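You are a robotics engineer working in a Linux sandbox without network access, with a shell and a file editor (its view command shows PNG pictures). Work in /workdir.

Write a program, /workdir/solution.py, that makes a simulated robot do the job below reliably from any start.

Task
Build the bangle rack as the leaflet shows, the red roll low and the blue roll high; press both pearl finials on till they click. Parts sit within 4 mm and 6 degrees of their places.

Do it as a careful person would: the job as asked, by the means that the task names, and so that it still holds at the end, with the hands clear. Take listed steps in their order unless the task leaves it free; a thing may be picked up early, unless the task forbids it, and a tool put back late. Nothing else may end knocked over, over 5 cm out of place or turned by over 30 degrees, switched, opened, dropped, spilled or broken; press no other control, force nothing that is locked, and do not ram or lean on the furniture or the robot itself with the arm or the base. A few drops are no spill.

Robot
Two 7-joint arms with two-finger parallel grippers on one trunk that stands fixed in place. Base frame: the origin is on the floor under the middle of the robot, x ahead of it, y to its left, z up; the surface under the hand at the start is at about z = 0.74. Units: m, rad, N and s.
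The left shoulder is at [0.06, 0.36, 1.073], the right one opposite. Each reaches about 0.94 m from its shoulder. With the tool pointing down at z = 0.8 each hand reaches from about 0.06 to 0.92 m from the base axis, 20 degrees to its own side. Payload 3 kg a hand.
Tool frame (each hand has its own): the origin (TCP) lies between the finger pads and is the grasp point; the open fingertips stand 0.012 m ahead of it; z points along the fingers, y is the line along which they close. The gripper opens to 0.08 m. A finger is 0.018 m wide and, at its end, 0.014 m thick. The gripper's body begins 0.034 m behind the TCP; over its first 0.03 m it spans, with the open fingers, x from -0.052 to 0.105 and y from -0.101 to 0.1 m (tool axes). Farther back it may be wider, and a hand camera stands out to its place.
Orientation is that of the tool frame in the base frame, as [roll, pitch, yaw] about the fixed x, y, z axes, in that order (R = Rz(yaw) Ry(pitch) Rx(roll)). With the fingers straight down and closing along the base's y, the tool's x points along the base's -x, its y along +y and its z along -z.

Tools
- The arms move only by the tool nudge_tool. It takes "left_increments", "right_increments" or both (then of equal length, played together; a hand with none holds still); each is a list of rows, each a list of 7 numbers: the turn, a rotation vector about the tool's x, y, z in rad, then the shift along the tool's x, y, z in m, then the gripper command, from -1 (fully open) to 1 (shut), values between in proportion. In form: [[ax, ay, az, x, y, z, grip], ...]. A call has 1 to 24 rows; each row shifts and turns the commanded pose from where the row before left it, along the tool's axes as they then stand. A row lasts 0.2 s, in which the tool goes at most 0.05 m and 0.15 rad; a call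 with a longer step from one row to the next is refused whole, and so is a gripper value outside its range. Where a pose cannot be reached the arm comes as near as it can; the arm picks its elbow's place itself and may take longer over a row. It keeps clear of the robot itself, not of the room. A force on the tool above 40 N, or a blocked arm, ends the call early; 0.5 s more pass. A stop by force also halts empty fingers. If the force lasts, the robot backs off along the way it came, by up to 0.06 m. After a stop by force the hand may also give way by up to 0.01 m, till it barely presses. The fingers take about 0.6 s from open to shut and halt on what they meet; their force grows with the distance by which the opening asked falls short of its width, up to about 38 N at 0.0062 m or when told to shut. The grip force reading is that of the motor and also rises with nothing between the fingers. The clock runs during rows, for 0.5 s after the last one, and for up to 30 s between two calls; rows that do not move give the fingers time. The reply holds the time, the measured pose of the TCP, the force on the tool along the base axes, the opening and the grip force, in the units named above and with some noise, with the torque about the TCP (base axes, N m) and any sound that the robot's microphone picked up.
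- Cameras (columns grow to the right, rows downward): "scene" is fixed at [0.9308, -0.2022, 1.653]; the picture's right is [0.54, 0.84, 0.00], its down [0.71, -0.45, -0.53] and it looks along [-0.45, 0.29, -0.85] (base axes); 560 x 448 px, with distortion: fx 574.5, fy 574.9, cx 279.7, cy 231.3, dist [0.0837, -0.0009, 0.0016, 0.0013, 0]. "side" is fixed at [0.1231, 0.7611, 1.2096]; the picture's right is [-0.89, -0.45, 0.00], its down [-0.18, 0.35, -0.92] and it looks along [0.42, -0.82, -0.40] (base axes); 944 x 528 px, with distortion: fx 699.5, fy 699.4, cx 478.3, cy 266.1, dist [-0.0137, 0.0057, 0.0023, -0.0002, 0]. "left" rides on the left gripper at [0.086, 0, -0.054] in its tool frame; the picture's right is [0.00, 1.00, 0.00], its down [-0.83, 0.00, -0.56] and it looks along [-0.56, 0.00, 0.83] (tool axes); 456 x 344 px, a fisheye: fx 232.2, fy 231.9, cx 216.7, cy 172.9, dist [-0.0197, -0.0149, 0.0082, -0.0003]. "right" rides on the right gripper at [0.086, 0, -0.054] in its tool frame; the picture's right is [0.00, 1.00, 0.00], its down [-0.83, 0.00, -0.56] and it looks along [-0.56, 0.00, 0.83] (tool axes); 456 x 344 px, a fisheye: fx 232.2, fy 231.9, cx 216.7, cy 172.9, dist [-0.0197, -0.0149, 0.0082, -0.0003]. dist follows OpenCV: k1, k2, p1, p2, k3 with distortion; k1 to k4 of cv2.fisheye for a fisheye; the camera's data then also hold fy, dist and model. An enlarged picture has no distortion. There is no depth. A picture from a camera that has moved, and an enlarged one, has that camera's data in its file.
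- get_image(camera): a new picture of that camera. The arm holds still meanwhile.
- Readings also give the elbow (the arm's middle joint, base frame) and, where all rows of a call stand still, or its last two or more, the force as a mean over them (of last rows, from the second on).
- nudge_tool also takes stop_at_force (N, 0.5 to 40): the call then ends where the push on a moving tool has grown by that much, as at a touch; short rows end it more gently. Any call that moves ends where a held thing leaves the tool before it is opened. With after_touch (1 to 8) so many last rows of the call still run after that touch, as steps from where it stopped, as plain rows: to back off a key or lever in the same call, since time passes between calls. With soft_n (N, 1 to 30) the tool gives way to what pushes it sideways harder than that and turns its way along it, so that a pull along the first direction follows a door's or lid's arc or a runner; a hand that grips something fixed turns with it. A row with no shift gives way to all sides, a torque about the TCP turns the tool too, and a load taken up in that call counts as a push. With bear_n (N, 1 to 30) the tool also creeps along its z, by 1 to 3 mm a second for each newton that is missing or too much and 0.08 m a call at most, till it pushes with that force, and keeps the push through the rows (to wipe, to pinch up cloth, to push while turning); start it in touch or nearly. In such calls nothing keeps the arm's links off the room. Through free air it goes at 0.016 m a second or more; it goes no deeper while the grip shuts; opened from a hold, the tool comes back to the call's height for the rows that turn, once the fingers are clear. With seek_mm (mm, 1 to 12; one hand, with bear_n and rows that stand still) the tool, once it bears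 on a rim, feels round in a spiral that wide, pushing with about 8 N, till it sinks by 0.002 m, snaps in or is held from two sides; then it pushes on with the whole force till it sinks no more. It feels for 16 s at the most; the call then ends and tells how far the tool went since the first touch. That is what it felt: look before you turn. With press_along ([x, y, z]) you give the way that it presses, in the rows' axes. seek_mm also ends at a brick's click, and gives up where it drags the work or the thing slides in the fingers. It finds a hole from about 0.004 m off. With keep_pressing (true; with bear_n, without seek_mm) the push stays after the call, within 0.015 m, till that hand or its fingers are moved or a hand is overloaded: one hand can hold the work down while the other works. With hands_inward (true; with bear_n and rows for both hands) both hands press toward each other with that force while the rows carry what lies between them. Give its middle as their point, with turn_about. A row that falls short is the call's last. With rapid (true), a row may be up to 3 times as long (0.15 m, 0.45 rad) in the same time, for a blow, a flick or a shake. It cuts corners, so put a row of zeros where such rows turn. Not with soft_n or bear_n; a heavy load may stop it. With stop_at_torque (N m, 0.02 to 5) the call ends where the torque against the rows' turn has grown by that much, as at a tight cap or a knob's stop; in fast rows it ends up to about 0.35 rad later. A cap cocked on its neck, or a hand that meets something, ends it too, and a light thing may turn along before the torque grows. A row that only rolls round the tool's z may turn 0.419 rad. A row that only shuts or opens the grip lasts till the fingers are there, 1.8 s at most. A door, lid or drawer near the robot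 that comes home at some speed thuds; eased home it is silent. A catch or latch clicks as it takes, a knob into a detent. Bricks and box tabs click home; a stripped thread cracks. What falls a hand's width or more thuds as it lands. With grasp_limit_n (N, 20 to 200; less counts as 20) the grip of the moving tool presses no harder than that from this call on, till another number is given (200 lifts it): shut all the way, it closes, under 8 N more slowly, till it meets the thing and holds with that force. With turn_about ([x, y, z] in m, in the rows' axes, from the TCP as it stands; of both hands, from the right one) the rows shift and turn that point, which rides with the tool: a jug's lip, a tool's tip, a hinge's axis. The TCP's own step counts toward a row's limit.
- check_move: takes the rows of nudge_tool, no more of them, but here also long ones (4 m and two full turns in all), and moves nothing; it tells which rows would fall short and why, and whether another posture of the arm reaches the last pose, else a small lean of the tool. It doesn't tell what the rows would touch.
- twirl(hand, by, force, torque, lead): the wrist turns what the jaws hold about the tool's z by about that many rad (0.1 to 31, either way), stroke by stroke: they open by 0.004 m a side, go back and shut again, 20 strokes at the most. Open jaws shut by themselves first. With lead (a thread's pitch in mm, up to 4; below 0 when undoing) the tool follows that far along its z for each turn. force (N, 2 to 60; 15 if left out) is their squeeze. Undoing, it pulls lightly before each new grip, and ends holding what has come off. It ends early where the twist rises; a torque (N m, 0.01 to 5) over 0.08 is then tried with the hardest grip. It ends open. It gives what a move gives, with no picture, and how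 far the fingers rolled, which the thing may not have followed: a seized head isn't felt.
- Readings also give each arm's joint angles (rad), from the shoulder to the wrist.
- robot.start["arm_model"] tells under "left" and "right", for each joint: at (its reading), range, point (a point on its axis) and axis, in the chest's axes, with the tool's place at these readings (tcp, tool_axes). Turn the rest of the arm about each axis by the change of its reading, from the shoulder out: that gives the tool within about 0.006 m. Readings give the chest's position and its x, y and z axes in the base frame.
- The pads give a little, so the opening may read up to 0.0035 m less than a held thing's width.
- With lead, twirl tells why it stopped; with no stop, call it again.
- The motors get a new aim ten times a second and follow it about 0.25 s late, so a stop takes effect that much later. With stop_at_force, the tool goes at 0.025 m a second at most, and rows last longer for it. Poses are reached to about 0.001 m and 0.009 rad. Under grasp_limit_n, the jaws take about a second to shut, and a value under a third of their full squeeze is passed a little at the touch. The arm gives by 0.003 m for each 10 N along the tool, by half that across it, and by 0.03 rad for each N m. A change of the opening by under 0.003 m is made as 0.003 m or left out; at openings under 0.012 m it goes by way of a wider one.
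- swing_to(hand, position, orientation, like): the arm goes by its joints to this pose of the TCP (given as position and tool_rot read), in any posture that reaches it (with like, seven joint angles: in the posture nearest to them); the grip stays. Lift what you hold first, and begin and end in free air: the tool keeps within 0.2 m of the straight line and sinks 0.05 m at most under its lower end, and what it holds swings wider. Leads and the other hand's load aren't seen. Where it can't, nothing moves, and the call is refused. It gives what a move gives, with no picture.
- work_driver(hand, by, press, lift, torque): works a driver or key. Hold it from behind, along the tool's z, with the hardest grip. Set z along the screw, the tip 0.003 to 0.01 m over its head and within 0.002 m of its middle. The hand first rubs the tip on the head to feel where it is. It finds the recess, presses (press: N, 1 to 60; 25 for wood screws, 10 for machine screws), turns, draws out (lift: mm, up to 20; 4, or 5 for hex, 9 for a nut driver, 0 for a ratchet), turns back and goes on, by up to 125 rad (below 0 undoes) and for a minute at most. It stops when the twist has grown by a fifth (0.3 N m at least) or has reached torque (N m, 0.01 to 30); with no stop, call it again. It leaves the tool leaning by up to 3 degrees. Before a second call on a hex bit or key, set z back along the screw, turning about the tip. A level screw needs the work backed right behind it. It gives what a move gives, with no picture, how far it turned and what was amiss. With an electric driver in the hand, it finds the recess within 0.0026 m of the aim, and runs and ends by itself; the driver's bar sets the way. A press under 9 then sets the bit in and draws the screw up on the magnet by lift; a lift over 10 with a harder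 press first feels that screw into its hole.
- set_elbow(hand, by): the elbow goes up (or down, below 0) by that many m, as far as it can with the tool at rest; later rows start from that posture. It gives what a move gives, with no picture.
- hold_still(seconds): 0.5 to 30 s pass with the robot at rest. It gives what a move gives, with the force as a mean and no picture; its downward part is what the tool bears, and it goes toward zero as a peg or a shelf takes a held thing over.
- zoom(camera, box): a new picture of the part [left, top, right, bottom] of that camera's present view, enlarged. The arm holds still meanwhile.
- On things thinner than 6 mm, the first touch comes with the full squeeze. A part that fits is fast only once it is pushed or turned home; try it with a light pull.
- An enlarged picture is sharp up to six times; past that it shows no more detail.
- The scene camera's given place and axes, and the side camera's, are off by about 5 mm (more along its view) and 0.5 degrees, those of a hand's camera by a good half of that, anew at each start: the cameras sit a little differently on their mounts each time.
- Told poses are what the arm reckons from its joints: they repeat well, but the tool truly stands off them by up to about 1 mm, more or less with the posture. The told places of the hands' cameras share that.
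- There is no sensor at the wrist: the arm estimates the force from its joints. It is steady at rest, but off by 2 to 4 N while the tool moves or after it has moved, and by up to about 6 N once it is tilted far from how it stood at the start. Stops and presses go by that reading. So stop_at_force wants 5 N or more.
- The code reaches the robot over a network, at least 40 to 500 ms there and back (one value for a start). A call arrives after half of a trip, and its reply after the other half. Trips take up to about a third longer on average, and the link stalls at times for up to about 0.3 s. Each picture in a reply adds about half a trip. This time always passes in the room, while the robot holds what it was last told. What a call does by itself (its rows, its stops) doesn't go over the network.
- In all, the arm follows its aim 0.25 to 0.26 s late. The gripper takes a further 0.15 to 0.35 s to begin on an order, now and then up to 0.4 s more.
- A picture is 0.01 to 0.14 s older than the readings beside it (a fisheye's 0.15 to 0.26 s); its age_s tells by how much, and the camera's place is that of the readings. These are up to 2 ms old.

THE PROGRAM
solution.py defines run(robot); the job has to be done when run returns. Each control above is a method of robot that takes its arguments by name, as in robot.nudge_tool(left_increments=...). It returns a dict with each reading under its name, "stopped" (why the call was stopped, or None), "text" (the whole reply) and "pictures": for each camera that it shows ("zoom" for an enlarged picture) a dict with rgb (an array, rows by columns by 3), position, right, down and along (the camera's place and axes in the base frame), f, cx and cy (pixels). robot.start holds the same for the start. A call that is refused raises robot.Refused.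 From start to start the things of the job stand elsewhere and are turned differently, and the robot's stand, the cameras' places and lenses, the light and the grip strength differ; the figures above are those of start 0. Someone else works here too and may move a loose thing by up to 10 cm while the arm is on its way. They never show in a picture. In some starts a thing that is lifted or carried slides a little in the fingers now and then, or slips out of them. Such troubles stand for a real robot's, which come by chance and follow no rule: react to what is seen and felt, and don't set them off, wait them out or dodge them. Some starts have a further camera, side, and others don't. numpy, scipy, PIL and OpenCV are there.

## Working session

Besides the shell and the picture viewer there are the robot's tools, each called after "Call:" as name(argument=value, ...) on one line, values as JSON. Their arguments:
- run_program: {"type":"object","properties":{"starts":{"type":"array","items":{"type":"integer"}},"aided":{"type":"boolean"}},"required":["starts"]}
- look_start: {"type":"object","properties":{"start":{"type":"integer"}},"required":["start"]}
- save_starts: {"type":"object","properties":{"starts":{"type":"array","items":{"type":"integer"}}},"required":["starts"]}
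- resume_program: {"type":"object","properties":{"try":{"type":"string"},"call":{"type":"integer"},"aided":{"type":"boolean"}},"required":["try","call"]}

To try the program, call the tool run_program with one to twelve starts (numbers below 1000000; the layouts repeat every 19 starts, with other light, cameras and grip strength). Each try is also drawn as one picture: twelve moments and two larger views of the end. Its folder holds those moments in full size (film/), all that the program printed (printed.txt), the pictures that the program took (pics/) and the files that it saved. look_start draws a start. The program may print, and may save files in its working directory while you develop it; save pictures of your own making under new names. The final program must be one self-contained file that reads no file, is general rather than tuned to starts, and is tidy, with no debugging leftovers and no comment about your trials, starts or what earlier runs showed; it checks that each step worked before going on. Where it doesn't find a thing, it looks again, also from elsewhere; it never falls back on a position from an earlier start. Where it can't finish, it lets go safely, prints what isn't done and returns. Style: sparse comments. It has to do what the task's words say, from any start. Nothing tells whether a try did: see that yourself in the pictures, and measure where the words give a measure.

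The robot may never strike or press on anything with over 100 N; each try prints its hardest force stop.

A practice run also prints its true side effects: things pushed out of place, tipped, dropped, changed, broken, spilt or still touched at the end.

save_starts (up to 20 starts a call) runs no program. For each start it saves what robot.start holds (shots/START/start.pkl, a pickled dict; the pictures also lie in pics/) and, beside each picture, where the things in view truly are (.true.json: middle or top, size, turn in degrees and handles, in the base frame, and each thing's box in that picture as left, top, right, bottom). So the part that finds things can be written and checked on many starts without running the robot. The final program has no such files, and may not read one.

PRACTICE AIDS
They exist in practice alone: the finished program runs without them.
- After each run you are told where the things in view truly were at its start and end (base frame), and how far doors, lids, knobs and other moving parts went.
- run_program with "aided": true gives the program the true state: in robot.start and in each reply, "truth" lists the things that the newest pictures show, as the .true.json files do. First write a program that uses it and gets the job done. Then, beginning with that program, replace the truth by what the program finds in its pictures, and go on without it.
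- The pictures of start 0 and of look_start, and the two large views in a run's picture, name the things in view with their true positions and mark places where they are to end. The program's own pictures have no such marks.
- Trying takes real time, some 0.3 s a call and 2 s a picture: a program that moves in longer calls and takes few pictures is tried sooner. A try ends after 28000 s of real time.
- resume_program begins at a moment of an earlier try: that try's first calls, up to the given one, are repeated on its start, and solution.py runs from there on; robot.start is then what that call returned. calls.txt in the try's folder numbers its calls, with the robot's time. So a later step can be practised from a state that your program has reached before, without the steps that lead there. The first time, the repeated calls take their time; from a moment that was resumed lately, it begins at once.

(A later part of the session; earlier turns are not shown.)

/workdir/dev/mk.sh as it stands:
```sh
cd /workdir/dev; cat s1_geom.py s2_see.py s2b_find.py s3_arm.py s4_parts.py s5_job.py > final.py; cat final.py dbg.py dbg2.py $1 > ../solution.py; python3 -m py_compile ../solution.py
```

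```bash
cd /workdir/dev; cat s5_job.py
```

```text
# ---------------------------------------------------------------- planning

def tilt_of(T):
    return np.arccos(np.clip(-np.asarray(T)[..., 2, 2], -1, 1))


def room_costs(hands, opening, obstacles):
    """A cost for how tight it is for the open hand to get to each pose and away; inf where it can't."""
    hands, body = np.reshape(hands, (-1, 4, 4)), gripper(opening)
    cost = np.where(body.clearance(hands, obstacles, 2 * MM) > -0.6 * MM, 0.0, np.inf)
    i = np.flatnonzero(cost == 0)
    near = [pose((0, 0, up)) @ hands[i] @ pose((0, 0, -back)) for up, back in ((0.003, 0), (0, 0.012), (0, APPROACH))]
    far = [pose((0, 0, up)) @ hands[i] for up in np.arange(0.02, HIGH, 0.04)]
    gap = body.clearance(near + far, obstacles, 5 * MM).min(0) if len(i) else np.zeros(0)
    cost[i] = np.where(gap > 0.3 * MM, 3 * np.clip(1 - gap / (4 * MM), 0, 1) ** 1.5, np.inf)
    return cost


def way_round(a, b):
    """Places to pass with a finial, so that it would not fall into the rack."""
    front = [np.array([-0.125, y]) for y in (0.14 * np.sign(a[1]), 0.14 * np.sign(b[1]))]
    beside = [np.array([b[0], 0.15 * np.sign(b[1])])] if b[2] > 0.1 else []
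    for vias in (beside, front[1:] + beside, front + beside):
        corners = np.array([a[:2], *vias, beside[0] if beside else b[:2]])
        line = np.concatenate([np.linspace(p, q, 20) for p, q in zip(corners, corners[1:])])
        if not (np.abs(line) < (0.075, 0.105)).all(1).any():
            return vias
    return beside


class Plan:
    def __init__(self, cost, arm, hand, opening, goal):
        self.cost, self.arm, self.hand, self.opening, self.goal = cost, arm, hand, opening, goal


def strain(arm, hand):
    """A cost for how awkward a pose is for the arm; inf where it is out of reach."""
    q = arm.posture(hand)
    if q is None or arm.posture(raised(hand, 0.06)) is None:
        return np.inf
    return max(0, arm.twist(hand) - 1.7) * 0.6 + max(0, 1.0 - q[3]) * 2 + max(0, -hand[1, 3] * arm.side) * 3


def best_put(arm, part, hand, goals, obstacles, costs=None):
    """(cost, goal) for the best of the goals, for a part that the hand holds as it lies now."""
    goals = np.array(goals)
    hands = goals @ inv(part.pose) @ hand
    costs = np.where(tilt_of(hands) < 0.75, 0.5 * tilt_of(hands), np.inf) + (0 if costs is None else costs)
    i = np.flatnonzero(np.isfinite(costs))
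    costs[i] += room_costs(hands[i], part.opening, obstacles)
    best, now = (np.inf, None), arm.coordinates(hand)
    for i in np.argsort(costs):
        if costs[i] >= best[0]:
            break
        way = arm.coordinates(hands[i]) - now
        cost = costs[i] + 0.15 * abs(way[3]) + norm(way[:2])
        if cost < best[0]:
            cost += strain(arm, hands[i])
            if cost < best[0]:
                best = cost, goals[i]
    return best


def best_plan(arms, part, grasps, goals_for, obstacles):
    """The best way to take the part and put it to a goal; goals_for(hand) gives (goals, their costs)."""
    costs, hands, openings = [np.array(column) for column in zip(*grasps)]
    for opening in set(openings):
        costs[openings == opening] += room_costs(hands[openings == opening], opening, obstacles)
    for failed in part.failed_grasps:
        costs += 1.5 * (np.abs(hands - failed)[:, :3].max(1) < [0.3, 0.3, 0.3, 0.008]).all(1)
    best = None
    for i in np.argsort(costs)[:400]:
        if costs[i] >= (best.cost - 0.15 if best else np.inf):
            break
        for arm in arms:
            cost = costs[i] + strain(arm, hands[i])
            if cost < (best.cost - 0.15 if best else np.inf):
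                goals, extra = goals_for(hands[i])
                more, goal = best_put(arm, part, hands[i], goals, obstacles, extra)
                if cost + more < (best.cost if best else np.inf):
                    best = Plan(cost + more, arm, hands[i], openings[i], goal)
    return best


# ---------------------------------------------------------------- the job

class Job:
    def __init__(self, robot):
        self.rig = Rig(robot)
        self.arms = self.rig.arms
        self.ends = [End('left end', 1), End('right end', -1)]
        self.rail = Rail('tie rail')
        self.rolls = [BangleRoll('red'), BangleRoll('blue')]
        self.finials = [Finial(), Finial()]
        self.parts = self.ends + [self.rail] + self.rolls + self.finials
        self.fixed = GROUND + BOARD.boxes + PLINTH.boxes + FIXTURES
        self.held = None

    def obstacles(self, *without):
        return sum((part.boxes for part in self.parts if part not in without), self.fixed)

    # moving

    def use(self, arm):
        for other in self.arms:
            if other is not arm:
                other.park()
        return arm

    def free_way(self, arm, start, targets, body, obstacles, margin):
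        poses = arm.path(start, targets, 0.012, 0.1)
        return body.clearance(poses, obstacles, margin * 1.01).min() >= margin

    def travel(self, arm, T):
        """The empty hand goes to a pose that is open from above."""
        self.use(arm)
        way = arm.coordinates(T) - arm.coordinates(arm.goal)
        short = norm(way[:2]) < 0.22 and abs(way[3]) < 1.2
        if short and self.free_way(arm, arm.goal, [T], gripper(arm.width), self.obstacles(), 0.012):
            return arm.go(T)
        arm.rise()
        above = raised(T, max(0, HIGH - T[2, 3]))
        arm.swing(above)
        if above[2, 3] > T[2, 3]:
            arm.go(T)

    def carry(self, arm, part, T, vias):
        """The held part goes to a pose, no higher than it needs to with room for a slide in the fingers."""
        load = part.shape.boxes.at(inv(arm.tool) @ part.pose)
        body, obstacles = gripper(arm.width) + load, self.obstacles(part)
        at, poses = arm.goal, []
        for xy, lowest in [(xy, at[2, 3]) for xy in vias] + [(T[:2, 3], max(at[2, 3], T[2, 3]))]:
            to = pose((*(xy - T[:2, 3]), 0)) @ T
            lowest = max(lowest, at[2, 3])
            for z in np.arange(lowest, lowest + 0.3, 0.01):
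                a, b = raised(at, z - at[2, 3]), raised(to, z - to[2, 3])
                if all(self.free_way(arm, raised(a, -sag), [raised(b, -sag)], boxes, obstacles, 4 * MM)
                       for boxes, sag in ((load, SAG), (body, 0))) and \
                        body.clearance([raised(b, up) for up in (0.03, 0.06, 0.1, 0.14)], obstacles).min() > 4 * MM:
                    break
            poses += [a, b]
            at = b
        arm.go(*poses, T, step=0.025, turn=0.12)

    # looking

    def find_board(self):
        for arm in self.arms:
            arm.eye.board = placed(0, 0, BOARD_HEIGHT)
            arm.park()
        scene = self.rig.scene
        scene.board = placed(0, 0, BOARD_HEIGHT)
        view = self.rig.picture(scene)
        score, T = match_board(view, np.arange(0.3, 0.8, 0.004), np.arange(-0.3, 0.3, 0.004), np.radians(np.arange(-40, 41, 4)))
        if score < 0.5:
            raise Trouble('the work board is not in sight')
        for eye in [scene] + [arm.eye for arm in self.arms]:
            eye.board = eye.board @ T

    def overview(self, p):
        """A wide picture from high over a place, by the arm on that side."""
        arms = sorted(self.arms, key=lambda arm: -arm.side * p[1])
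        for arm in arms:
            for elevation, yaw in ((1.45, -0.3), (1.3, -0.3), (1.3, -1.0), (1.15, -0.5), (1.0, -0.5), (1.45, -2.0)):
                T = arm.viewpoint(np.array([p[0], p[1], 0]), yaw * arm.side, elevation, 0.33)
                T = raised(T, max(0, HIGH - T[2, 3]))
                if strain(arm, T) < 1:
                    self.open(self.use(arm))
                    self.travel(arm, T)
                    return arm.look()
        return None

    def open(self, arm):
        if arm.width < 0.075:
            arm.rise()
            arm.jaws(0.08)

    def survey(self):
        views = []
        for arm in self.arms:
            self.use(arm).calibrate()
            views += [self.overview((x, y * arm.side)) for x, y in ((0.04, 0.07), (-0.03, 0.3))]
        views = [view for view in views if view]
        for part in self.parts[:5]:
            self.spot(part, views)
        score, T = find_leaflet(views, self.obstacles())
        self.fixed += LEAFLET.at(T if score > 0.08 else placed(0.17, 0, TABLE))
        for part in self.parts:
            if part.pose is None:
                self.search(part, views)

    def spot(self, part, views):
        """A first pose for a part from wide pictures."""
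        blockers = self.obstacles(part)
        if isinstance(part, Finial):
            for p in likely_spots(views, blockers)[:4]:
                part.pose = pose(p)
                if self.study(part):
                    return True
                part.pose = None
            return False
        if isinstance(part, BangleRoll):
            patches = [(roll_patch(view, part.colour), view) for view in views]
            guesses = [(patch[1], [view]) for patch, view in patches if patch]
        else:
            places = part.goals[:1] + [T for T in part.rests if isinstance(part, Rail) or T[1, 3] * part.side > 0]
            guesses = [(T, views) for T in places]
        best = (0, None)
        for guess, seen in guesses:
            part.pose = guess
            if part.follow(seen, blockers, 6 * MM):
                near = max(view.scale(part.middle) * view.clear(part.points, blockers).mean() for view in seen)
                best = max(best, (part.share * near, part.pose), key=lambda b: b[0])
        part.pose = best[1]
        return part.pose is not None

    def search(self, part, views=()):
        """Looks for a part in the given pictures, then from over its last place and over all the table."""
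        part.lose()
        if views and self.spot(part, views):
            return
        places = [(x, y) for x, side in ((0.1, 0.0), (-0.12, 0.12), (0.1, 0.22), (-0.05, 0.38), (0.15, 0.42))
                  for y in {side, -side}]
        for p in [part.last[:2]] + sorted(places, key=lambda p: norm(p - part.last[:2])):
            view = self.overview(p)
            if view and self.spot(part, [view]):
                return
        raise Trouble('the %s is not to be found' % part.name)

    def next_viewpoint(self, part, rays):
        """(arm, pose, ray) for a clear look at the part from a new side, or None."""
        obstacles, blockers, body = self.obstacles(), self.obstacles(part), gripper(0.08)
        points, middle, options = part.points[::max(1, len(part.points) // 40)], part.middle, []
        for arm in self.arms:
            for yaw in YAWS:
                for elevation in part.view_elevations:
                    T = arm.viewpoint(middle, yaw, elevation, part.view_distance)
                    eye = arm.camera_at(T)[:3, 3]
                    ray = unit(middle - eye)
                    apart = min([abs(wrap(yaw - np.arctan2(r[1], r[0]))) for r in rays], default=PI)
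                    hidden = blockers.hide(points + (eye - points) * 0.015, eye).mean()
                    if apart < 0.5 or hidden > 0.4:
                        continue
                    cost = (3 * hidden + 2 * (elevation - part.view_elevations[0]) + part.view_cost(ray)
                            + 1.2 * max(0, 1.5 - apart) + (0.6 if arm.parked else 0) + 0.1 * arm.twist(T)
                            + 0.5 * norm(T[:3, 3] - arm.goal[:3, 3]) + 3 * max(0, -arm.side * middle[1]))
                    options += [(cost + 0.3 * abs(aside), arm, yaw, elevation, aside, ray) for aside in (0, 0.6, -0.6)]
        for _, arm, yaw, elevation, aside, ray in sorted(options, key=lambda o: o[0]):
            T = arm.viewpoint(middle, yaw, elevation, part.view_distance, aside)
            column = [raised(T, up) for up in np.arange(0, max(0.01, HIGH - T[2, 3]), 0.04)]
            if body.clearance(column, obstacles).min() > 0.015 and strain(arm, T) < 1.2 and arm.posture(column[-1]) is not None:
                return arm, T, ray
        return None

    def close_look(self, part, rays):
        found = self.next_viewpoint(part, rays)
        if found is None:
            return None
        arm, T, ray = found
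        self.open(self.use(arm))
        self.travel(arm, T)
        rays.append(ray)
        return arm.look(part.middle + (part.points - part.middle) * 1.1, 44)

    def study(self, part):
        """Close looks from several sides; tells whether the part is there."""
        if isinstance(part, Finial):
            return self.study_finial(part, 2)
        views, rays = [], []
        while len(views) < part.views:
            view = self.close_look(part, rays)
            if view is None:
                break
            views.append(view)
            if not part.follow(views, self.obstacles(part), 6 * MM if len(views) == 1 else 3 * MM):
                return False
        return bool(views)

    def study_finial(self, part, count):
        """Finds its middle and, if it shows or all sides could be seen, the way its hole faces."""
        sightings, rays, part.hole = [], [], None
        while len(rays) < count + 3:
            view = self.close_look(part, rays)
            if view is None:
                break
            middle = part.sight(view, self.obstacles(part), 7 * MM if sightings else 16 * MM)
            if middle is None:
                if len(rays) > len(sightings) + (1 if sightings else 0):
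                    return False
                continue
            sightings.append((view, middle))
            p, miss = meeting(sightings)
            if miss > 3 * MM:
                return False
            part.pose = pose(p)
            if len(sightings) < 2:
                continue
            hole, darkness = find_hole(sightings)
            sides = np.sort([np.arctan2(*(m - v.place)[1::-1]) for v, m in sightings])
            unseen = np.diff(sides, append=sides[0] + 2 * PI).max()
            if darkness > 0.06:
                part.hole = hole
            elif unseen < (2.2 if p[2] - surface_at(p) < 8.3 * MM else 1.5):
                part.hole = np.array([0, 0, -1.0])
            if part.hole is not None or len(sightings) >= count:
                break
        return len(sightings) >= 2 and 4 * MM < part.middle[2] - surface_at(part.middle) < 0.035

    def locate(self, part):
        for _ in range(3):
            if part.pose is not None and self.study(part):
                return
            self.search(part)
        raise Trouble('the %s cannot be made out' % part.name)

    # handling

    def take(self, part, plan):
        arm, grip = plan.arm, inv(part.pose) @ plan.hand
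        back = pose((0, 0, -APPROACH))
        self.travel(arm, raised(plan.hand @ back, 0.015))
        arm.jaws(plan.opening)
        before = part.points
        if not part.follow([arm.look(part.middle + (before - part.middle) * 1.1, 60)], self.obstacles(part), 4 * MM) \
                or norm(part.points - before, axis=1).max() > 5 * MM:
            part.lose()
            raise Trouble('the %s is no longer where it lay' % part.name)
        hand = part.pose @ grip
        arm.go(hand @ back)
        if arm.move(hand, stop_at_force=7) and norm(arm.tool[:3, 3] - hand[:3, 3]) > 2.5 * MM:
            part.failed_grasps.append(hand)
            arm.go(hand @ back)
            raise Trouble('the fingers met something on the way to the %s' % part.name)
        if not -4.5 * MM < arm.jaws(0) - part.thickness < 1.5 * MM:
            part.failed_grasps.append(hand)
            arm.jaws(plan.opening)
            arm.go(hand @ back)
            raise Trouble('the fingers did not close on the %s' % part.name)
        self.held, self.grip = (arm, part), inv(arm.tool) @ part.pose
        self.grip[1, 3] -= apply(inv(arm.tool), part.middle)[1]
        arm.go(raised(arm.goal, 0.03), step=0.015)
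        self.check_hold()

    def check_hold(self):
        """Looks at the held part and brings its pose up to date."""
        arm, part = self.held
        part.pose = arm.tool @ self.grip
        if arm.width > part.thickness * 0.4:
            near = part.points[norm(part.points - arm.camera_at(arm.tool)[:3, 3], axis=1) < 0.125]
            view = arm.look(near, 90)
            part.pose = arm.tool @ self.grip
            if part.in_hand(view, arm.tool, self.obstacles(part)):
                self.grip = inv(arm.tool) @ part.pose
        if arm.width < part.thickness * 0.4:
            raise Trouble('the %s slipped out of the fingers' % part.name)

    def bring(self, goals, height, costs=None):
        """Carries the held part over the best of the goals and gives that goal."""
        arm, part = self.held
        _, goal = best_put(arm, part, arm.tool, goals, self.obstacles(part), costs)
        if goal is None:
            raise Trouble('the %s cannot be put down as it is held' % part.name)
        vias = way_round(part.middle, goal[:3, 3]) if isinstance(part, Finial) else []
        self.carry(arm, part, raised(goal @ inv(self.grip), height), vias)
        return goal

    def let_go(self):
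        arm, part = self.held
        part.pose = arm.tool @ self.grip
        self.held = None
        arm.jaws(part.opening)
        arm.go(arm.goal @ pose((0, 0, -APPROACH)), step=0.015)

    def set_down(self, goals, costs=None):
        arm, part = self.held
        goal = self.bring(goals, 0.012 + SAG, costs)
        self.check_hold()
        arm.move(raised(goal @ inv(self.grip), -0.003), stop_at_force=5)
        self.let_go()

    def seen_goal(self, goal):
        """The goal as this hand's camera finds it from the parts that make it."""
        arm, part = self.held
        ends = [end for end in self.ends if end.done and not isinstance(part, End)]
        if isinstance(part, Finial):
            ends = [end for end in ends if end.side * goal[1, 3] > 0]
        things = [(END, end.goals[0]) for end in ends] or [(PLINTH, np.eye(4))]
        points = np.concatenate([apply(T, shape.points) for shape, T in things])
        near = points[norm(points - goal[:3, 3], axis=1) < (0.04 if isinstance(part, Finial) else 0.1)]
        view = arm.look(near, 90)
        blockers = sum((other.boxes for other in self.parts if other not in ends), Boxes())
        fit = fit_group([view], things, pose(goal[:3, 3]), [0.0015, 0.0015, 0.0006, 0.003, 0.003, 0.005], 2 * MM, blockers)
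        self.share = fit.share
        return fit.motion @ goal if fit.share > 0.5 else goal

    def sink(self, goal):
        """Lowers the held part into its place, by feel where it lands on the rim."""
        arm, part = self.held

        def short():
            return (arm.tool @ self.grip)[2, 3] - goal[2, 3] > min(4 * MM, 0.45 * part.entry)

        for _ in range(3):
            hand = goal @ inv(self.grip)
            arm.go(raised(hand, max(arm.goal[2, 3] - hand[2, 3], part.entry + 0.006)))
            self.rig.settle()
            self.press(raised(hand, -0.005), 8)
            if short():
                self.check_hold()
            if short() and isinstance(part, (End, Finial)):
                arm.seek(10, 3 * MM)
            if not short():
                return
            arm.go(raised(arm.tool, 0.012))
            self.check_hold()
        raise Trouble('the %s does not go into its place' % part.name)

    def press(self, T, force):
        arm, part = self.held
        arm.move(T, stop_at_force=force)
        if arm.width < part.thickness * 0.4:
            raise Trouble('the %s slipped out of the fingers' % part.name)

    def recover(self):
        """After a trouble: leaves nothing in the fingers and gets the hands up."""
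        for arm in self.arms:
            if arm.astray():
                arm.lose_aim()
        if self.held:
            arm, part = self.held
            part.pose = arm.tool @ self.grip
            if arm.width > part.thickness * 0.4:
                try:
                    arm.go(raised(arm.goal, 0.02))
                    self.check_hold()
                    self.set_down(*self.resting_places(part))
                except Trouble:
                    if self.held and arm.width > part.thickness * 0.4:
                        arm.move(raised(arm.tool, -arm.tool[2, 3]), stop_at_force=6)
            if self.held:
                self.held = None
                arm.jaws(part.opening)
            part.lose()
        for arm in self.arms:
            arm.rise()

    def resting_places(self, part, hand=None):
        """Free places for the part beside the rack, and their costs."""
        obstacles = sum((other.boxes for other in self.parts if other is not part), Boxes())
        if not isinstance(part, Finial):
            rests = np.array(part.rests)
            return rests, np.where(part.shape.boxes.clearance(rests, obstacles) > 0.015, 0, np.inf)
        spots = np.array([(x, s * y, surface_at((x, y)) + PEARL_R) for s in (1, -1) for x, y in
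                          ((-0.06, 0.19), (-0.095, 0.225), (0.02, 0.235), (-0.02, 0.33), (-0.045, 0.14))])
        crowding = 30 * np.maximum(0.08 - obstacles.distance(spots), 0) + norm(spots - part.middle, axis=1)
        free = np.flatnonzero(obstacles.distance(spots) > 0.035)
        free = free[np.argsort(crowding[free])[:3]]
        hand = self.held[0].tool if hand is None else hand
        hold = inv(hand[:3, :3]) @ part.pose[:3, :3]
        goals, costs = [], []
        for lean in (0,) if part.hole is None else np.radians([-23, -12, 0, 12, 24, 33]):
            for yaw in YAWS[::2]:
                R = hand_pose((0, 0, 0), yaw, (0, lean))[:3, :3] @ hold
                left = 0 if part.hole is None else np.arccos(-(R @ part.hole)[2].clip(-1, 1))
                goals += [frame(R.T, spots[i]) for i in free]
                costs += [crowding[i] + 6 * max(left - 0.2, 0) for i in free]
        return goals, np.array(costs)

    def plan_aside(self, part):
        if isinstance(part, Finial) and part.hole is not None and not part.standing:
            grasps = [(0.3 * c, T, w) for c, T, w in part.grasps(np.radians([0, -12, 12, -23, 24, 33]), deep=False)]
        else:
            grasps = part.grasps()
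        return best_plan(self.arms, part, grasps, lambda hand: self.resting_places(part, hand), self.obstacles(part))

    def set_aside(self, part):
        plan = self.plan_aside(part)
        if plan is None:
            raise Trouble('there is no room to take the %s' % part.name)
        self.take(part, plan)
        self.set_down(*self.resting_places(part))

    def free_pegs(self):
        sides = [s for s in (1, -1) if not any(f.done and f.middle[1] * s > 0 for f in self.finials)]
        return [placed(PEG[0], s * SLOT_Y, SEAT + END_TOP + PEARL_FLAT, yaw) for s in sides for yaw in YAWS]

    def plan_build(self, part, obstacles):
        if isinstance(part, Finial):
            part.goals = self.free_pegs()
        return best_plan(self.arms, part, part.grasps(), lambda hand: (part.goals, None), obstacles)

    def clear_ahead(self):
        """Moves loose parts out of places where the growing rack would shut them in."""
        for part in self.rolls + self.finials:
            earlier = self.parts[:min(self.parts.index(part), 5)]
            if part.done or part.pose is None or all(other.done for other in earlier):
                continue
            later = sum((other.shape.boxes.at(other.goals[0]) for other in earlier), self.obstacles(part, *earlier))
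            plan = self.plan_build(part, later)
            if plan and plan.cost < 2.5:
                continue
            now = self.plan_aside(part)
            if now and (plan is None or now.cost < plan.cost - 0.5 or part.hole is not None):
                self.locate(part)
                self.set_aside(part)
                self.locate(part)

    def build(self, part):
        self.locate(part)
        if self.sits(part):
            return
        plan = self.plan_build(part, self.obstacles(part))
        if plan is None:
            self.set_aside(part)
            self.locate(part)
            plan = self.plan_build(part, self.obstacles(part))
        if plan is None:
            raise Trouble('there is no way to put in the %s' % part.name)
        self.take(part, plan)
        goal = self.bring(part.goals, part.entry + SAG)
        self.check_hold()
        self.sink(self.seen_goal(goal))
        self.let_go()
        if not (self.study(part) and self.sits(part)):
            raise Trouble('the %s does not sit in its place' % part.name)

    def sits(self, part):
        part.done = part.off(part.goals) < part.slack
        return part.done

    def stand_up(self, part):
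        """Takes the finial and puts it down turned till it stands on its flat where the hand gets at it."""
        for _ in range(7):
            if part.pose is None or not self.study_finial(part, 6):
                self.search(part)
                continue
            plan = self.plan_build(part, self.obstacles(part)) if part.standing else None
            if plan and self.obstacles(part).distance(part.middle[None] + [0, 0, 0.004])[0] > 10 * MM:
                return plan
            self.set_aside(part)
        raise Trouble('a finial does not stand on its flat')

    def mount(self, part):
        self.take(part, self.stand_up(part))
        arm = self.held[0]
        goal = self.bring(part.goals, part.entry + 0.014)
        self.check_hold()
        goal = self.seen_goal(goal)
        self.rig.sounds.clear()
        self.sink(goal)
        if not self.clicked():
            self.press(raised(arm.goal, -0.012), 24)
        self.let_go()
        part.pose = goal
        if not part.follow([arm.look(part.points, 60)], self.obstacles(part), 3 * MM) or part.off([goal]) > part.slack:
            part.lose()
            raise Trouble('the finial did not stay on its peg')
        for force in (25, 34):
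            if not self.clicked():
                top = hand_pose(goal[:3, 3] + [0, 0, PEARL_R + TIP], arm.coordinates(arm.goal)[3])
                arm.go(raised(top, 0.012))
                arm.jaws(0)
                arm.move(raised(top, -0.014), stop_at_force=force)
                arm.go(raised(top, 0.012))
        part.done = True
        if not self.clicked():
            print('a finial is on its peg, but no click was heard')

    def clicked(self):
        return any(word in sound for sound in self.rig.sounds for word in ('snap', 'click'))

    def attempt(self, step, tries):
        for left in reversed(range(tries)):
            try:
                return step()
            except Trouble as trouble:
                print('trouble:', trouble)
                self.recover()
                if not left:
                    raise

    def run(self):
        self.find_board()
        self.survey()
        for part in self.parts:
            if isinstance(part, Finial):
                self.attempt(lambda: self.mount(part), 6)
            else:
                self.attempt(self.clear_ahead, 4)
                self.attempt(lambda: self.build(part), 6)
            print('done:', part.name)


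def run(robot):
    job = Job(robot)
    try:
        job.run()
    except Trouble as trouble:
        print('stopped:', trouble)
    for arm in job.arms:
        try:
            arm.park()
        except Trouble as trouble:
            print('not parked:', trouble)
    missing = [part.name for part in job.parts if not part.done]
    print('not done: ' + ', '.join(missing) if missing else 'the rack is built')
```

```bash
cd /workdir/dev; cat dbg.py dbg2.py lib.py t8.py; ls /workdir /workdir/runs | head -80; nproc
```

```text
import pickle as _pickle, time as _time
LOG = []
def fmt(T):
    return '%s %s' % (np.round(T[:3, 3] * 1e3, 1), np.round(turn_of(T) * 1e3))
class Spy:
    def __init__(self, robot):
        self._r = robot; self.start = robot.start; self.Refused = robot.Refused; self.n = 0; self.truth = robot.start.get('truth')
    def __getattr__(self, name):
        def f(**k):
            self.n += 1
            r = getattr(self._r, name)(**k)
            if r.get('truth'): self.truth = r['truth']
            if name not in ('zoom', 'get_image', 'check_move'):
                known = ('t:', 'left_', 'right_', 'chest', 'stops so far')
                extra = [l for l in r['text'].split('\n') if not l.startswith(known)]
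                if extra: note('   #%d' % self.n, name, [e.replace("the force on the tool changed by as much as was asked; the commanded pose now lies on the row's line, as far along as the tool got", 'TOUCH') for e in extra])
            return r
        return f
_picture = Rig.picture
def _logged(self, eye, box=None):
    v = _picture(self, eye, box)
    LOG.append(dict(n=getattr(self.robot, 'n', 0), cam=eye.name, picture=v.picture, told=v.told, board=eye.board.copy(), mount=eye.mount.copy(), hands=(v.hands.frames, v.hands.halves),
                    arms={a.name: (a.tool, a.width, a.camera_in_tool, a.eye.board.copy(), a.eye.mount.copy()) for a in self.arms}, truth=getattr(self.robot, 'truth', None)))
    return v
Rig.picture = _logged
def save_log():
    _pickle.dump(LOG, open('log.pkl', 'wb'))
_out = []
def note(*a):
    _out.append(' '.join(str(x) for x in a))
def save_notes():
    open('notes.txt', 'w').write('\n'.join(_out) + '\n')
import traceback as _tb
_J = {}
def _truth_err(part):
    job = _J['job']; tr = job.rig.robot.truth
    if not tr or part.pose is None or 'P' not in _J: return ''
    key = {End: 'rack end', Rail: 'tie rail', BangleRoll: 'bangle roll', Finial: 'pearl finial'}[type(part)]
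    c = apply(part.pose, {End: (0.005, 0, 0.0705), Rail: (0, 0, 0.014)}.get(type(part), (0, 0, 0)))
    ts = [(np.array(t['centre']) - _J['P'], t) for t in tr if t['name'] == key]
    if not ts: return 'est %s no truth' % np.round(c * 1e3, 1)
    p, t = min(ts, key=lambda x: norm(x[0] - c))
    return 'est %s err %s yaw %s tilt %s' % (np.round(c * 1e3, 1), np.round((c - p) * 1e3, 1), t['yaw'], t['tilt'])
def _wrap(cls, name, after):
    f = getattr(cls, name)
    def g(self, *a, **k):
        t0 = _time.process_time()
        r = f(self, *a, **k)
        s = after(self, r, *a)
        dt = _time.process_time() - t0
        if s is not None: note('#%d t%.0f %s %s%s' % (_J['job'].rig.robot.n, _J['job'].rig.state['t'], name, s, ' cpu%.1f' % dt if dt > 1.5 else ''))
        return r
    setattr(cls, name, g)
def _p(part): return '%s L%d sh %.2f %s' % (part.name, len(LOG) - 1, getattr(part, 'share', -1), _truth_err(part)) if 'job' in _J else None
def _plan(p): return None if p is None else '%s c%.2f hand %s w%.3f' % (p.arm.name, p.cost, np.round(p.arm.coordinates(p.hand) * [1e3, 1e3, 1e3, 1, 1, 1], 2), p.opening)
def _hold(job):
    a, part = job.held
    return '%s tool %s F %s w %.4f grip %s' % (_p(part), np.round(a.tool[:3, 3] * 1e3, 1), a.force, a.width, np.round(job.grip[:3, 3] * 1e3, 1))
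_wrap(Job, 'spot', lambda s, r, part, *a: '%s %s' % (r, _p(part)))
_wrap(Job, 'study', lambda s, r, part: None if isinstance(part, Finial) else '%s %s off %.1f' % (r, _p(part), part.off(part.goals) * 1e3))
_wrap(Job, 'study_finial', lambda s, r, part, n: '%s %s hole %s' % (r, _p(part), None if part.hole is None else np.round(np.degrees(np.arccos(-part.hole[2])))))
_wrap(Job, 'plan_build', lambda s, r, part, o: '%s %s' % (part.name, _plan(r)))
_wrap(Job, 'plan_aside', lambda s, r, part: '%s %s' % (part.name, _plan(r)))
_wrap(Job, 'check_hold', lambda s, r: _hold(s))
_wrap(Job, 'press', lambda s, r, *a: _hold(s))
_wrap(Job, 'seen_goal', lambda s, r, goal: 'L%d sh %.2f shift %s' % (len(LOG) - 1, s.share, np.round((r[:3, 3] - goal[:3, 3]) * 1e3, 1)))
_wrap(Job, 'recover', lambda s, r: '')
_wrap(Arm, 'calibrate', lambda s, r: '%s sh %.2f board %s' % (s.name, r.share, fmt(pose(-_J.get('P', np.zeros(3))) @ s.eye.board)))
_wrap(Arm, 'seek', lambda s, r, *a: 'tool %s' % np.round(s.tool[:3, 3] * 1e3, 1))
_fh = find_hole
def find_hole(sg):
    r = _fh(sg); p, miss = meeting(sg)
    note('      hole n%d tilt %.0f dark %.3f h %.1f miss %.1f' % (len(sg), np.degrees(np.arccos(-r[0][2])), r[1], (p[2] - surface_at(p)) * 1e3, miss * 1e3)); return r
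_init = Job.__init__
def _init2(self, robot):
    _init(self, robot); _J['job'] = self
    for t in robot.truth or []:
        if t['name'] == 'rack plinth': _J['P'] = np.array(t['centre']) - [0, 0, 0.011]
Job.__init__ = _init2
_pic2 = Rig.picture
def _pic3(self, eye, box=None):
    v = _pic2(self, eye, box)
    job = _J['job']
    LOG[-1].update(parts=[(p.name, None if p.pose is None else p.pose.copy()) for p in job.parts], P=_J.get('P'), fixed=(job.fixed.frames, job.fixed.halves), held=job.held and job.parts.index(job.held[1]), grip=getattr(job, 'grip', None))
    note_elbow(self)
    return v
Rig.picture = _pic3
def note_elbow(rig):
    for a in rig.arms:
        e = a.read('elbow')
        if abs(e[1]) > 0.53: note('ELBOW', a.name, e, a.read('joint angles'))
_print = print
_said = []
def print(*a): note('>>', *a); _said.append(' '.join(str(x) for x in a))
_run = run
def run(robot):
    np.set_printoptions(suppress=True, linewidth=200)
    try: _run(Spy(robot))
    except Exception: note(_tb.format_exc()); _print(_tb.format_exc()[-500:])
    finally:
        save_notes(); save_log()
        _print(' | '.join(s[:70] for s in _said if not s.startswith('done'))[-400:])
import pickle,json,time,glob,sys
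for _f in ['/workdir/dev/'+n+'.py' for n in 's1_geom s2_see s2b_find s3_arm s4_parts s5_job'.split()]: exec(compile(open(_f).read(),_f,'exec'))
np.set_printoptions(suppress=True,linewidth=200)
def fmt(T): return '%s %s' % (np.round(T[:3, 3] * 1e3, 1), np.round(turn_of(T) * 1e3))
def log_of(run): return pickle.load(open(glob.glob(f'/workdir/runs/{run}*/log.pkl')[0],'rb'))
def view_of(l,eye=None):
    if eye is None:
        eye=Eye(l['cam'],None); eye.board=l['board']; eye.mount=l['mount']
    v=View(eye,l['picture'],Boxes(*l['hands']),l.get('told'))
    return v
def sheet(ims,cols,name='/workdir/dev/v.png',size=None):
    ims=[np.clip(i,0,255).astype(np.uint8) for i in ims]
    if size: ims=[cv2.resize(i,(int(i.shape[1]*size/i.shape[0]),size),interpolation=cv2.INTER_AREA) for i in ims]
    h=max(i.shape[0] for i in ims); w=max(i.shape[1] for i in ims)
    ims=[np.pad(i,((0,h-i.shape[0]),(0,w-i.shape[1]),(0,0))) for i in ims]
    while len(ims)%cols: ims.append(ims[0]*0)
    cv2.imwrite(name,np.vstack([np.hstack(ims[i:i+cols]) for i in range(0,len(ims),cols)])[:,:,::-1])
def draw(v,items,up=1):
    im=cv2.resize(v.rgb.astype(np.uint8),None,fx=up,fy=up,interpolation=cv2.INTER_CUBIC)
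    for sh,T in items:
        eye=apply(inv(T),v.place); P=sh.outline(eye)[0]; P=P[sh.visible(eye)]
        for q in v.project(apply(T,P)):
            if abs(q).max()<3000: cv2.circle(im,tuple(np.round(((q+0.5)*up-0.5)*16).astype(int)),16,(0,255,0),-1,cv2.LINE_AA,4)
    return im
class FakeRobot:
    def __init__(s,n): s.start=pickle.load(open(f'/workdir/shots/{n}/start.pkl','rb'))
def truth_of(n): return json.load(open(glob.glob(f'/workdir/shots/{n}/**/*scene.true.json',recursive=True)[0]))
def load(run,s): return pickle.load(open(f'/workdir/runs/{run}_start{s}/log.pkl','rb'))
# offline planner test on the 19 layouts, from truth
from lib import *
def setup(n):
    job=Job(FakeRobot(n)); tr=[]
    for f in glob.glob(f'/workdir/shots/{n}/**/*.true.json',recursive=True):
        d=json.load(open(f)); tr+= d if isinstance(d,list) else d['things']
    P=np.array([t for t in tr if t['name']=='rack plinth'][0]['centre'])-[0,0,.011]
    for a in job.arms: a.eye.board=pose(P); a.parked=True
    def uniq(name):
        o=[]
        for t in tr:
            c=np.array(t['centre'])-P
            if t['name']==name and all(norm(c-x[0])>.01 for x in o): o.append((c,np.radians(t['yaw']),t['tilt']))
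        return sorted(o,key=lambda x:-x[0][1])
    job.ends[0].pose=HOLDERS[0]; job.ends[1].pose=HOLDERS[3]; job.rail.pose=Rail.rests[0]
    for r,(c,y,_) in zip(job.rolls,uniq('bangle roll')): r.pose=placed(*c,y)
    for r,(c,y,t) in zip(job.finials,uniq('pearl finial')):
        r.pose=pose((c[0],c[1],surface_at(c)+(0.009 if t>30 else 0.007))); t=np.radians(t); r.hole=np.array([np.sin(t)*np.cos(y),np.sin(t)*np.sin(y),-np.cos(t)])
    lf=uniq('bangle rack leaflet')
    if lf: c,y,_=lf[0]; job.fixed+=LEAFLET.at(placed(c[0],c[1],TABLE,y+PI/2)@pose((-0.095,0,0)))
    return job
def ps(p): return 'NONE' if p is None else '%s%.1f'%(p.arm.name[0].upper(),p.cost)
if __name__=='__main__':
  for n in range(19):
    job=setup(n); out=[]; t0=time.time()
    for part in job.parts:
        if part.pose is None: out.append('?'); continue
        p=job.plan_build(part,job.obstacles(part)); s=part.name[:3]+':'+ps(p)
        if isinstance(part,Finial): s+='%s aside:%s'%(np.round(part.middle[:2]*1e3),ps(job.plan_aside(part)))
        out.append(s); part.pose=part.goals[0] if p is None else p.goal; part.done=True
    print(n,*out,round(time.time()-t0,1))
/workdir:
__pycache__
dev
pics
runs
shots
solution.py
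start0

/workdir/runs:
002_start0
003_start2
004_start0
005_start0
006_start0
006_start17
006_start4
006_start8
007_start0
008_start0
009_start19
009_start38
009_start57
010_start0
010_start114
010_start133
010_start152
010_start171
010_start190
010_start209
010_start228
010_start247
010_start266
010_start76
010_start95
011_start152
011_start171
011_start190
012_start1
012_start11
012_start12
012_start15
012_start17
012_start18
012_start2
012_start6
2
```

View /workdir/start0/pics/000_scene.png

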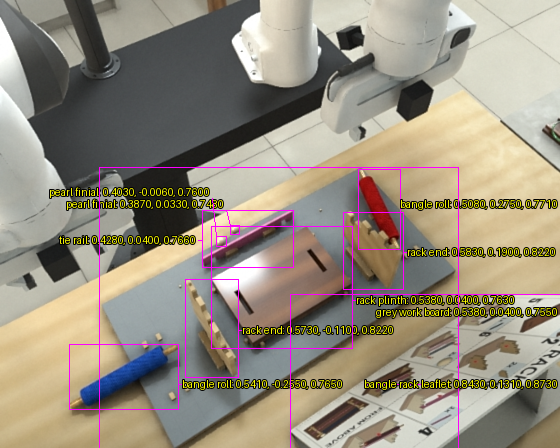

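```bash
cd /workdir/dev; sh mk.sh
```

```text
(no output)
```

Call:
run_program(starts=[19], aided=true)

```text
start 19: the program ran to its end; ended at 2655 s after 1463 calls; force stops 1, the hardest at 40 N; side effects: none; picture: runs/013_start19/film.png
truly, at the start (base frame, m): rack end middle [0.583, 0.19, 0.822], turned -90.0 degrees; rack end middle [0.573, -0.11, 0.822], turned 90.0 degrees; tie rail middle [0.428, 0.04, 0.766], turned -90.0 degrees; bangle roll middle [0.508, 0.275, 0.771], turned -15.0 degrees; bangle roll middle [0.541, -0.255, 0.765], turned -95.0 degrees; pearl finial middle [0.387, 0.033, 0.748], turned 174.0 degrees; pearl finial middle [0.403, -0.006, 0.76], turned -99.0 degrees; bangle rack leaflet middle [0.843, 0.131, 0.873], turned -89.0 degrees; rack plinth middle [0.538, 0.04, 0.763], turned -90.0 degrees; grey work board middle [0.538, 0.04, 0.755], turned -90.0 degrees
truly, at the end (base frame, m): rack end middle [0.544, 0.115, 0.826], turned -90.0 degrees; rack end middle [0.544, -0.035, 0.826], turned -90.0 degrees; tie rail middle [0.539, 0.04, 0.855], turned -90.0 degrees; bangle roll middle [0.497, 0.04, 0.839], turned -90.0 degrees; bangle roll middle [0.58, 0.041, 0.879], turned -90.0 degrees; pearl finial middle [0.355, -0.118, 0.749], turned -4.0 degrees; pearl finial middle [0.599, -0.035, 0.897], turned -144.0 degrees
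s not reach its aim | trouble: the right hand does not reach its aim | trouble: the right hand was stopped: stopped in row 11 (right hand): t | trouble: a finial does not stand on its flat | trouble: a finial does not stand on its flat | trouble: the right hand was stopped: stopped in row 10 (right hand): t | stopped: the right hand was stopped: stopped in row 10 (right hand): t | not done: finial
```

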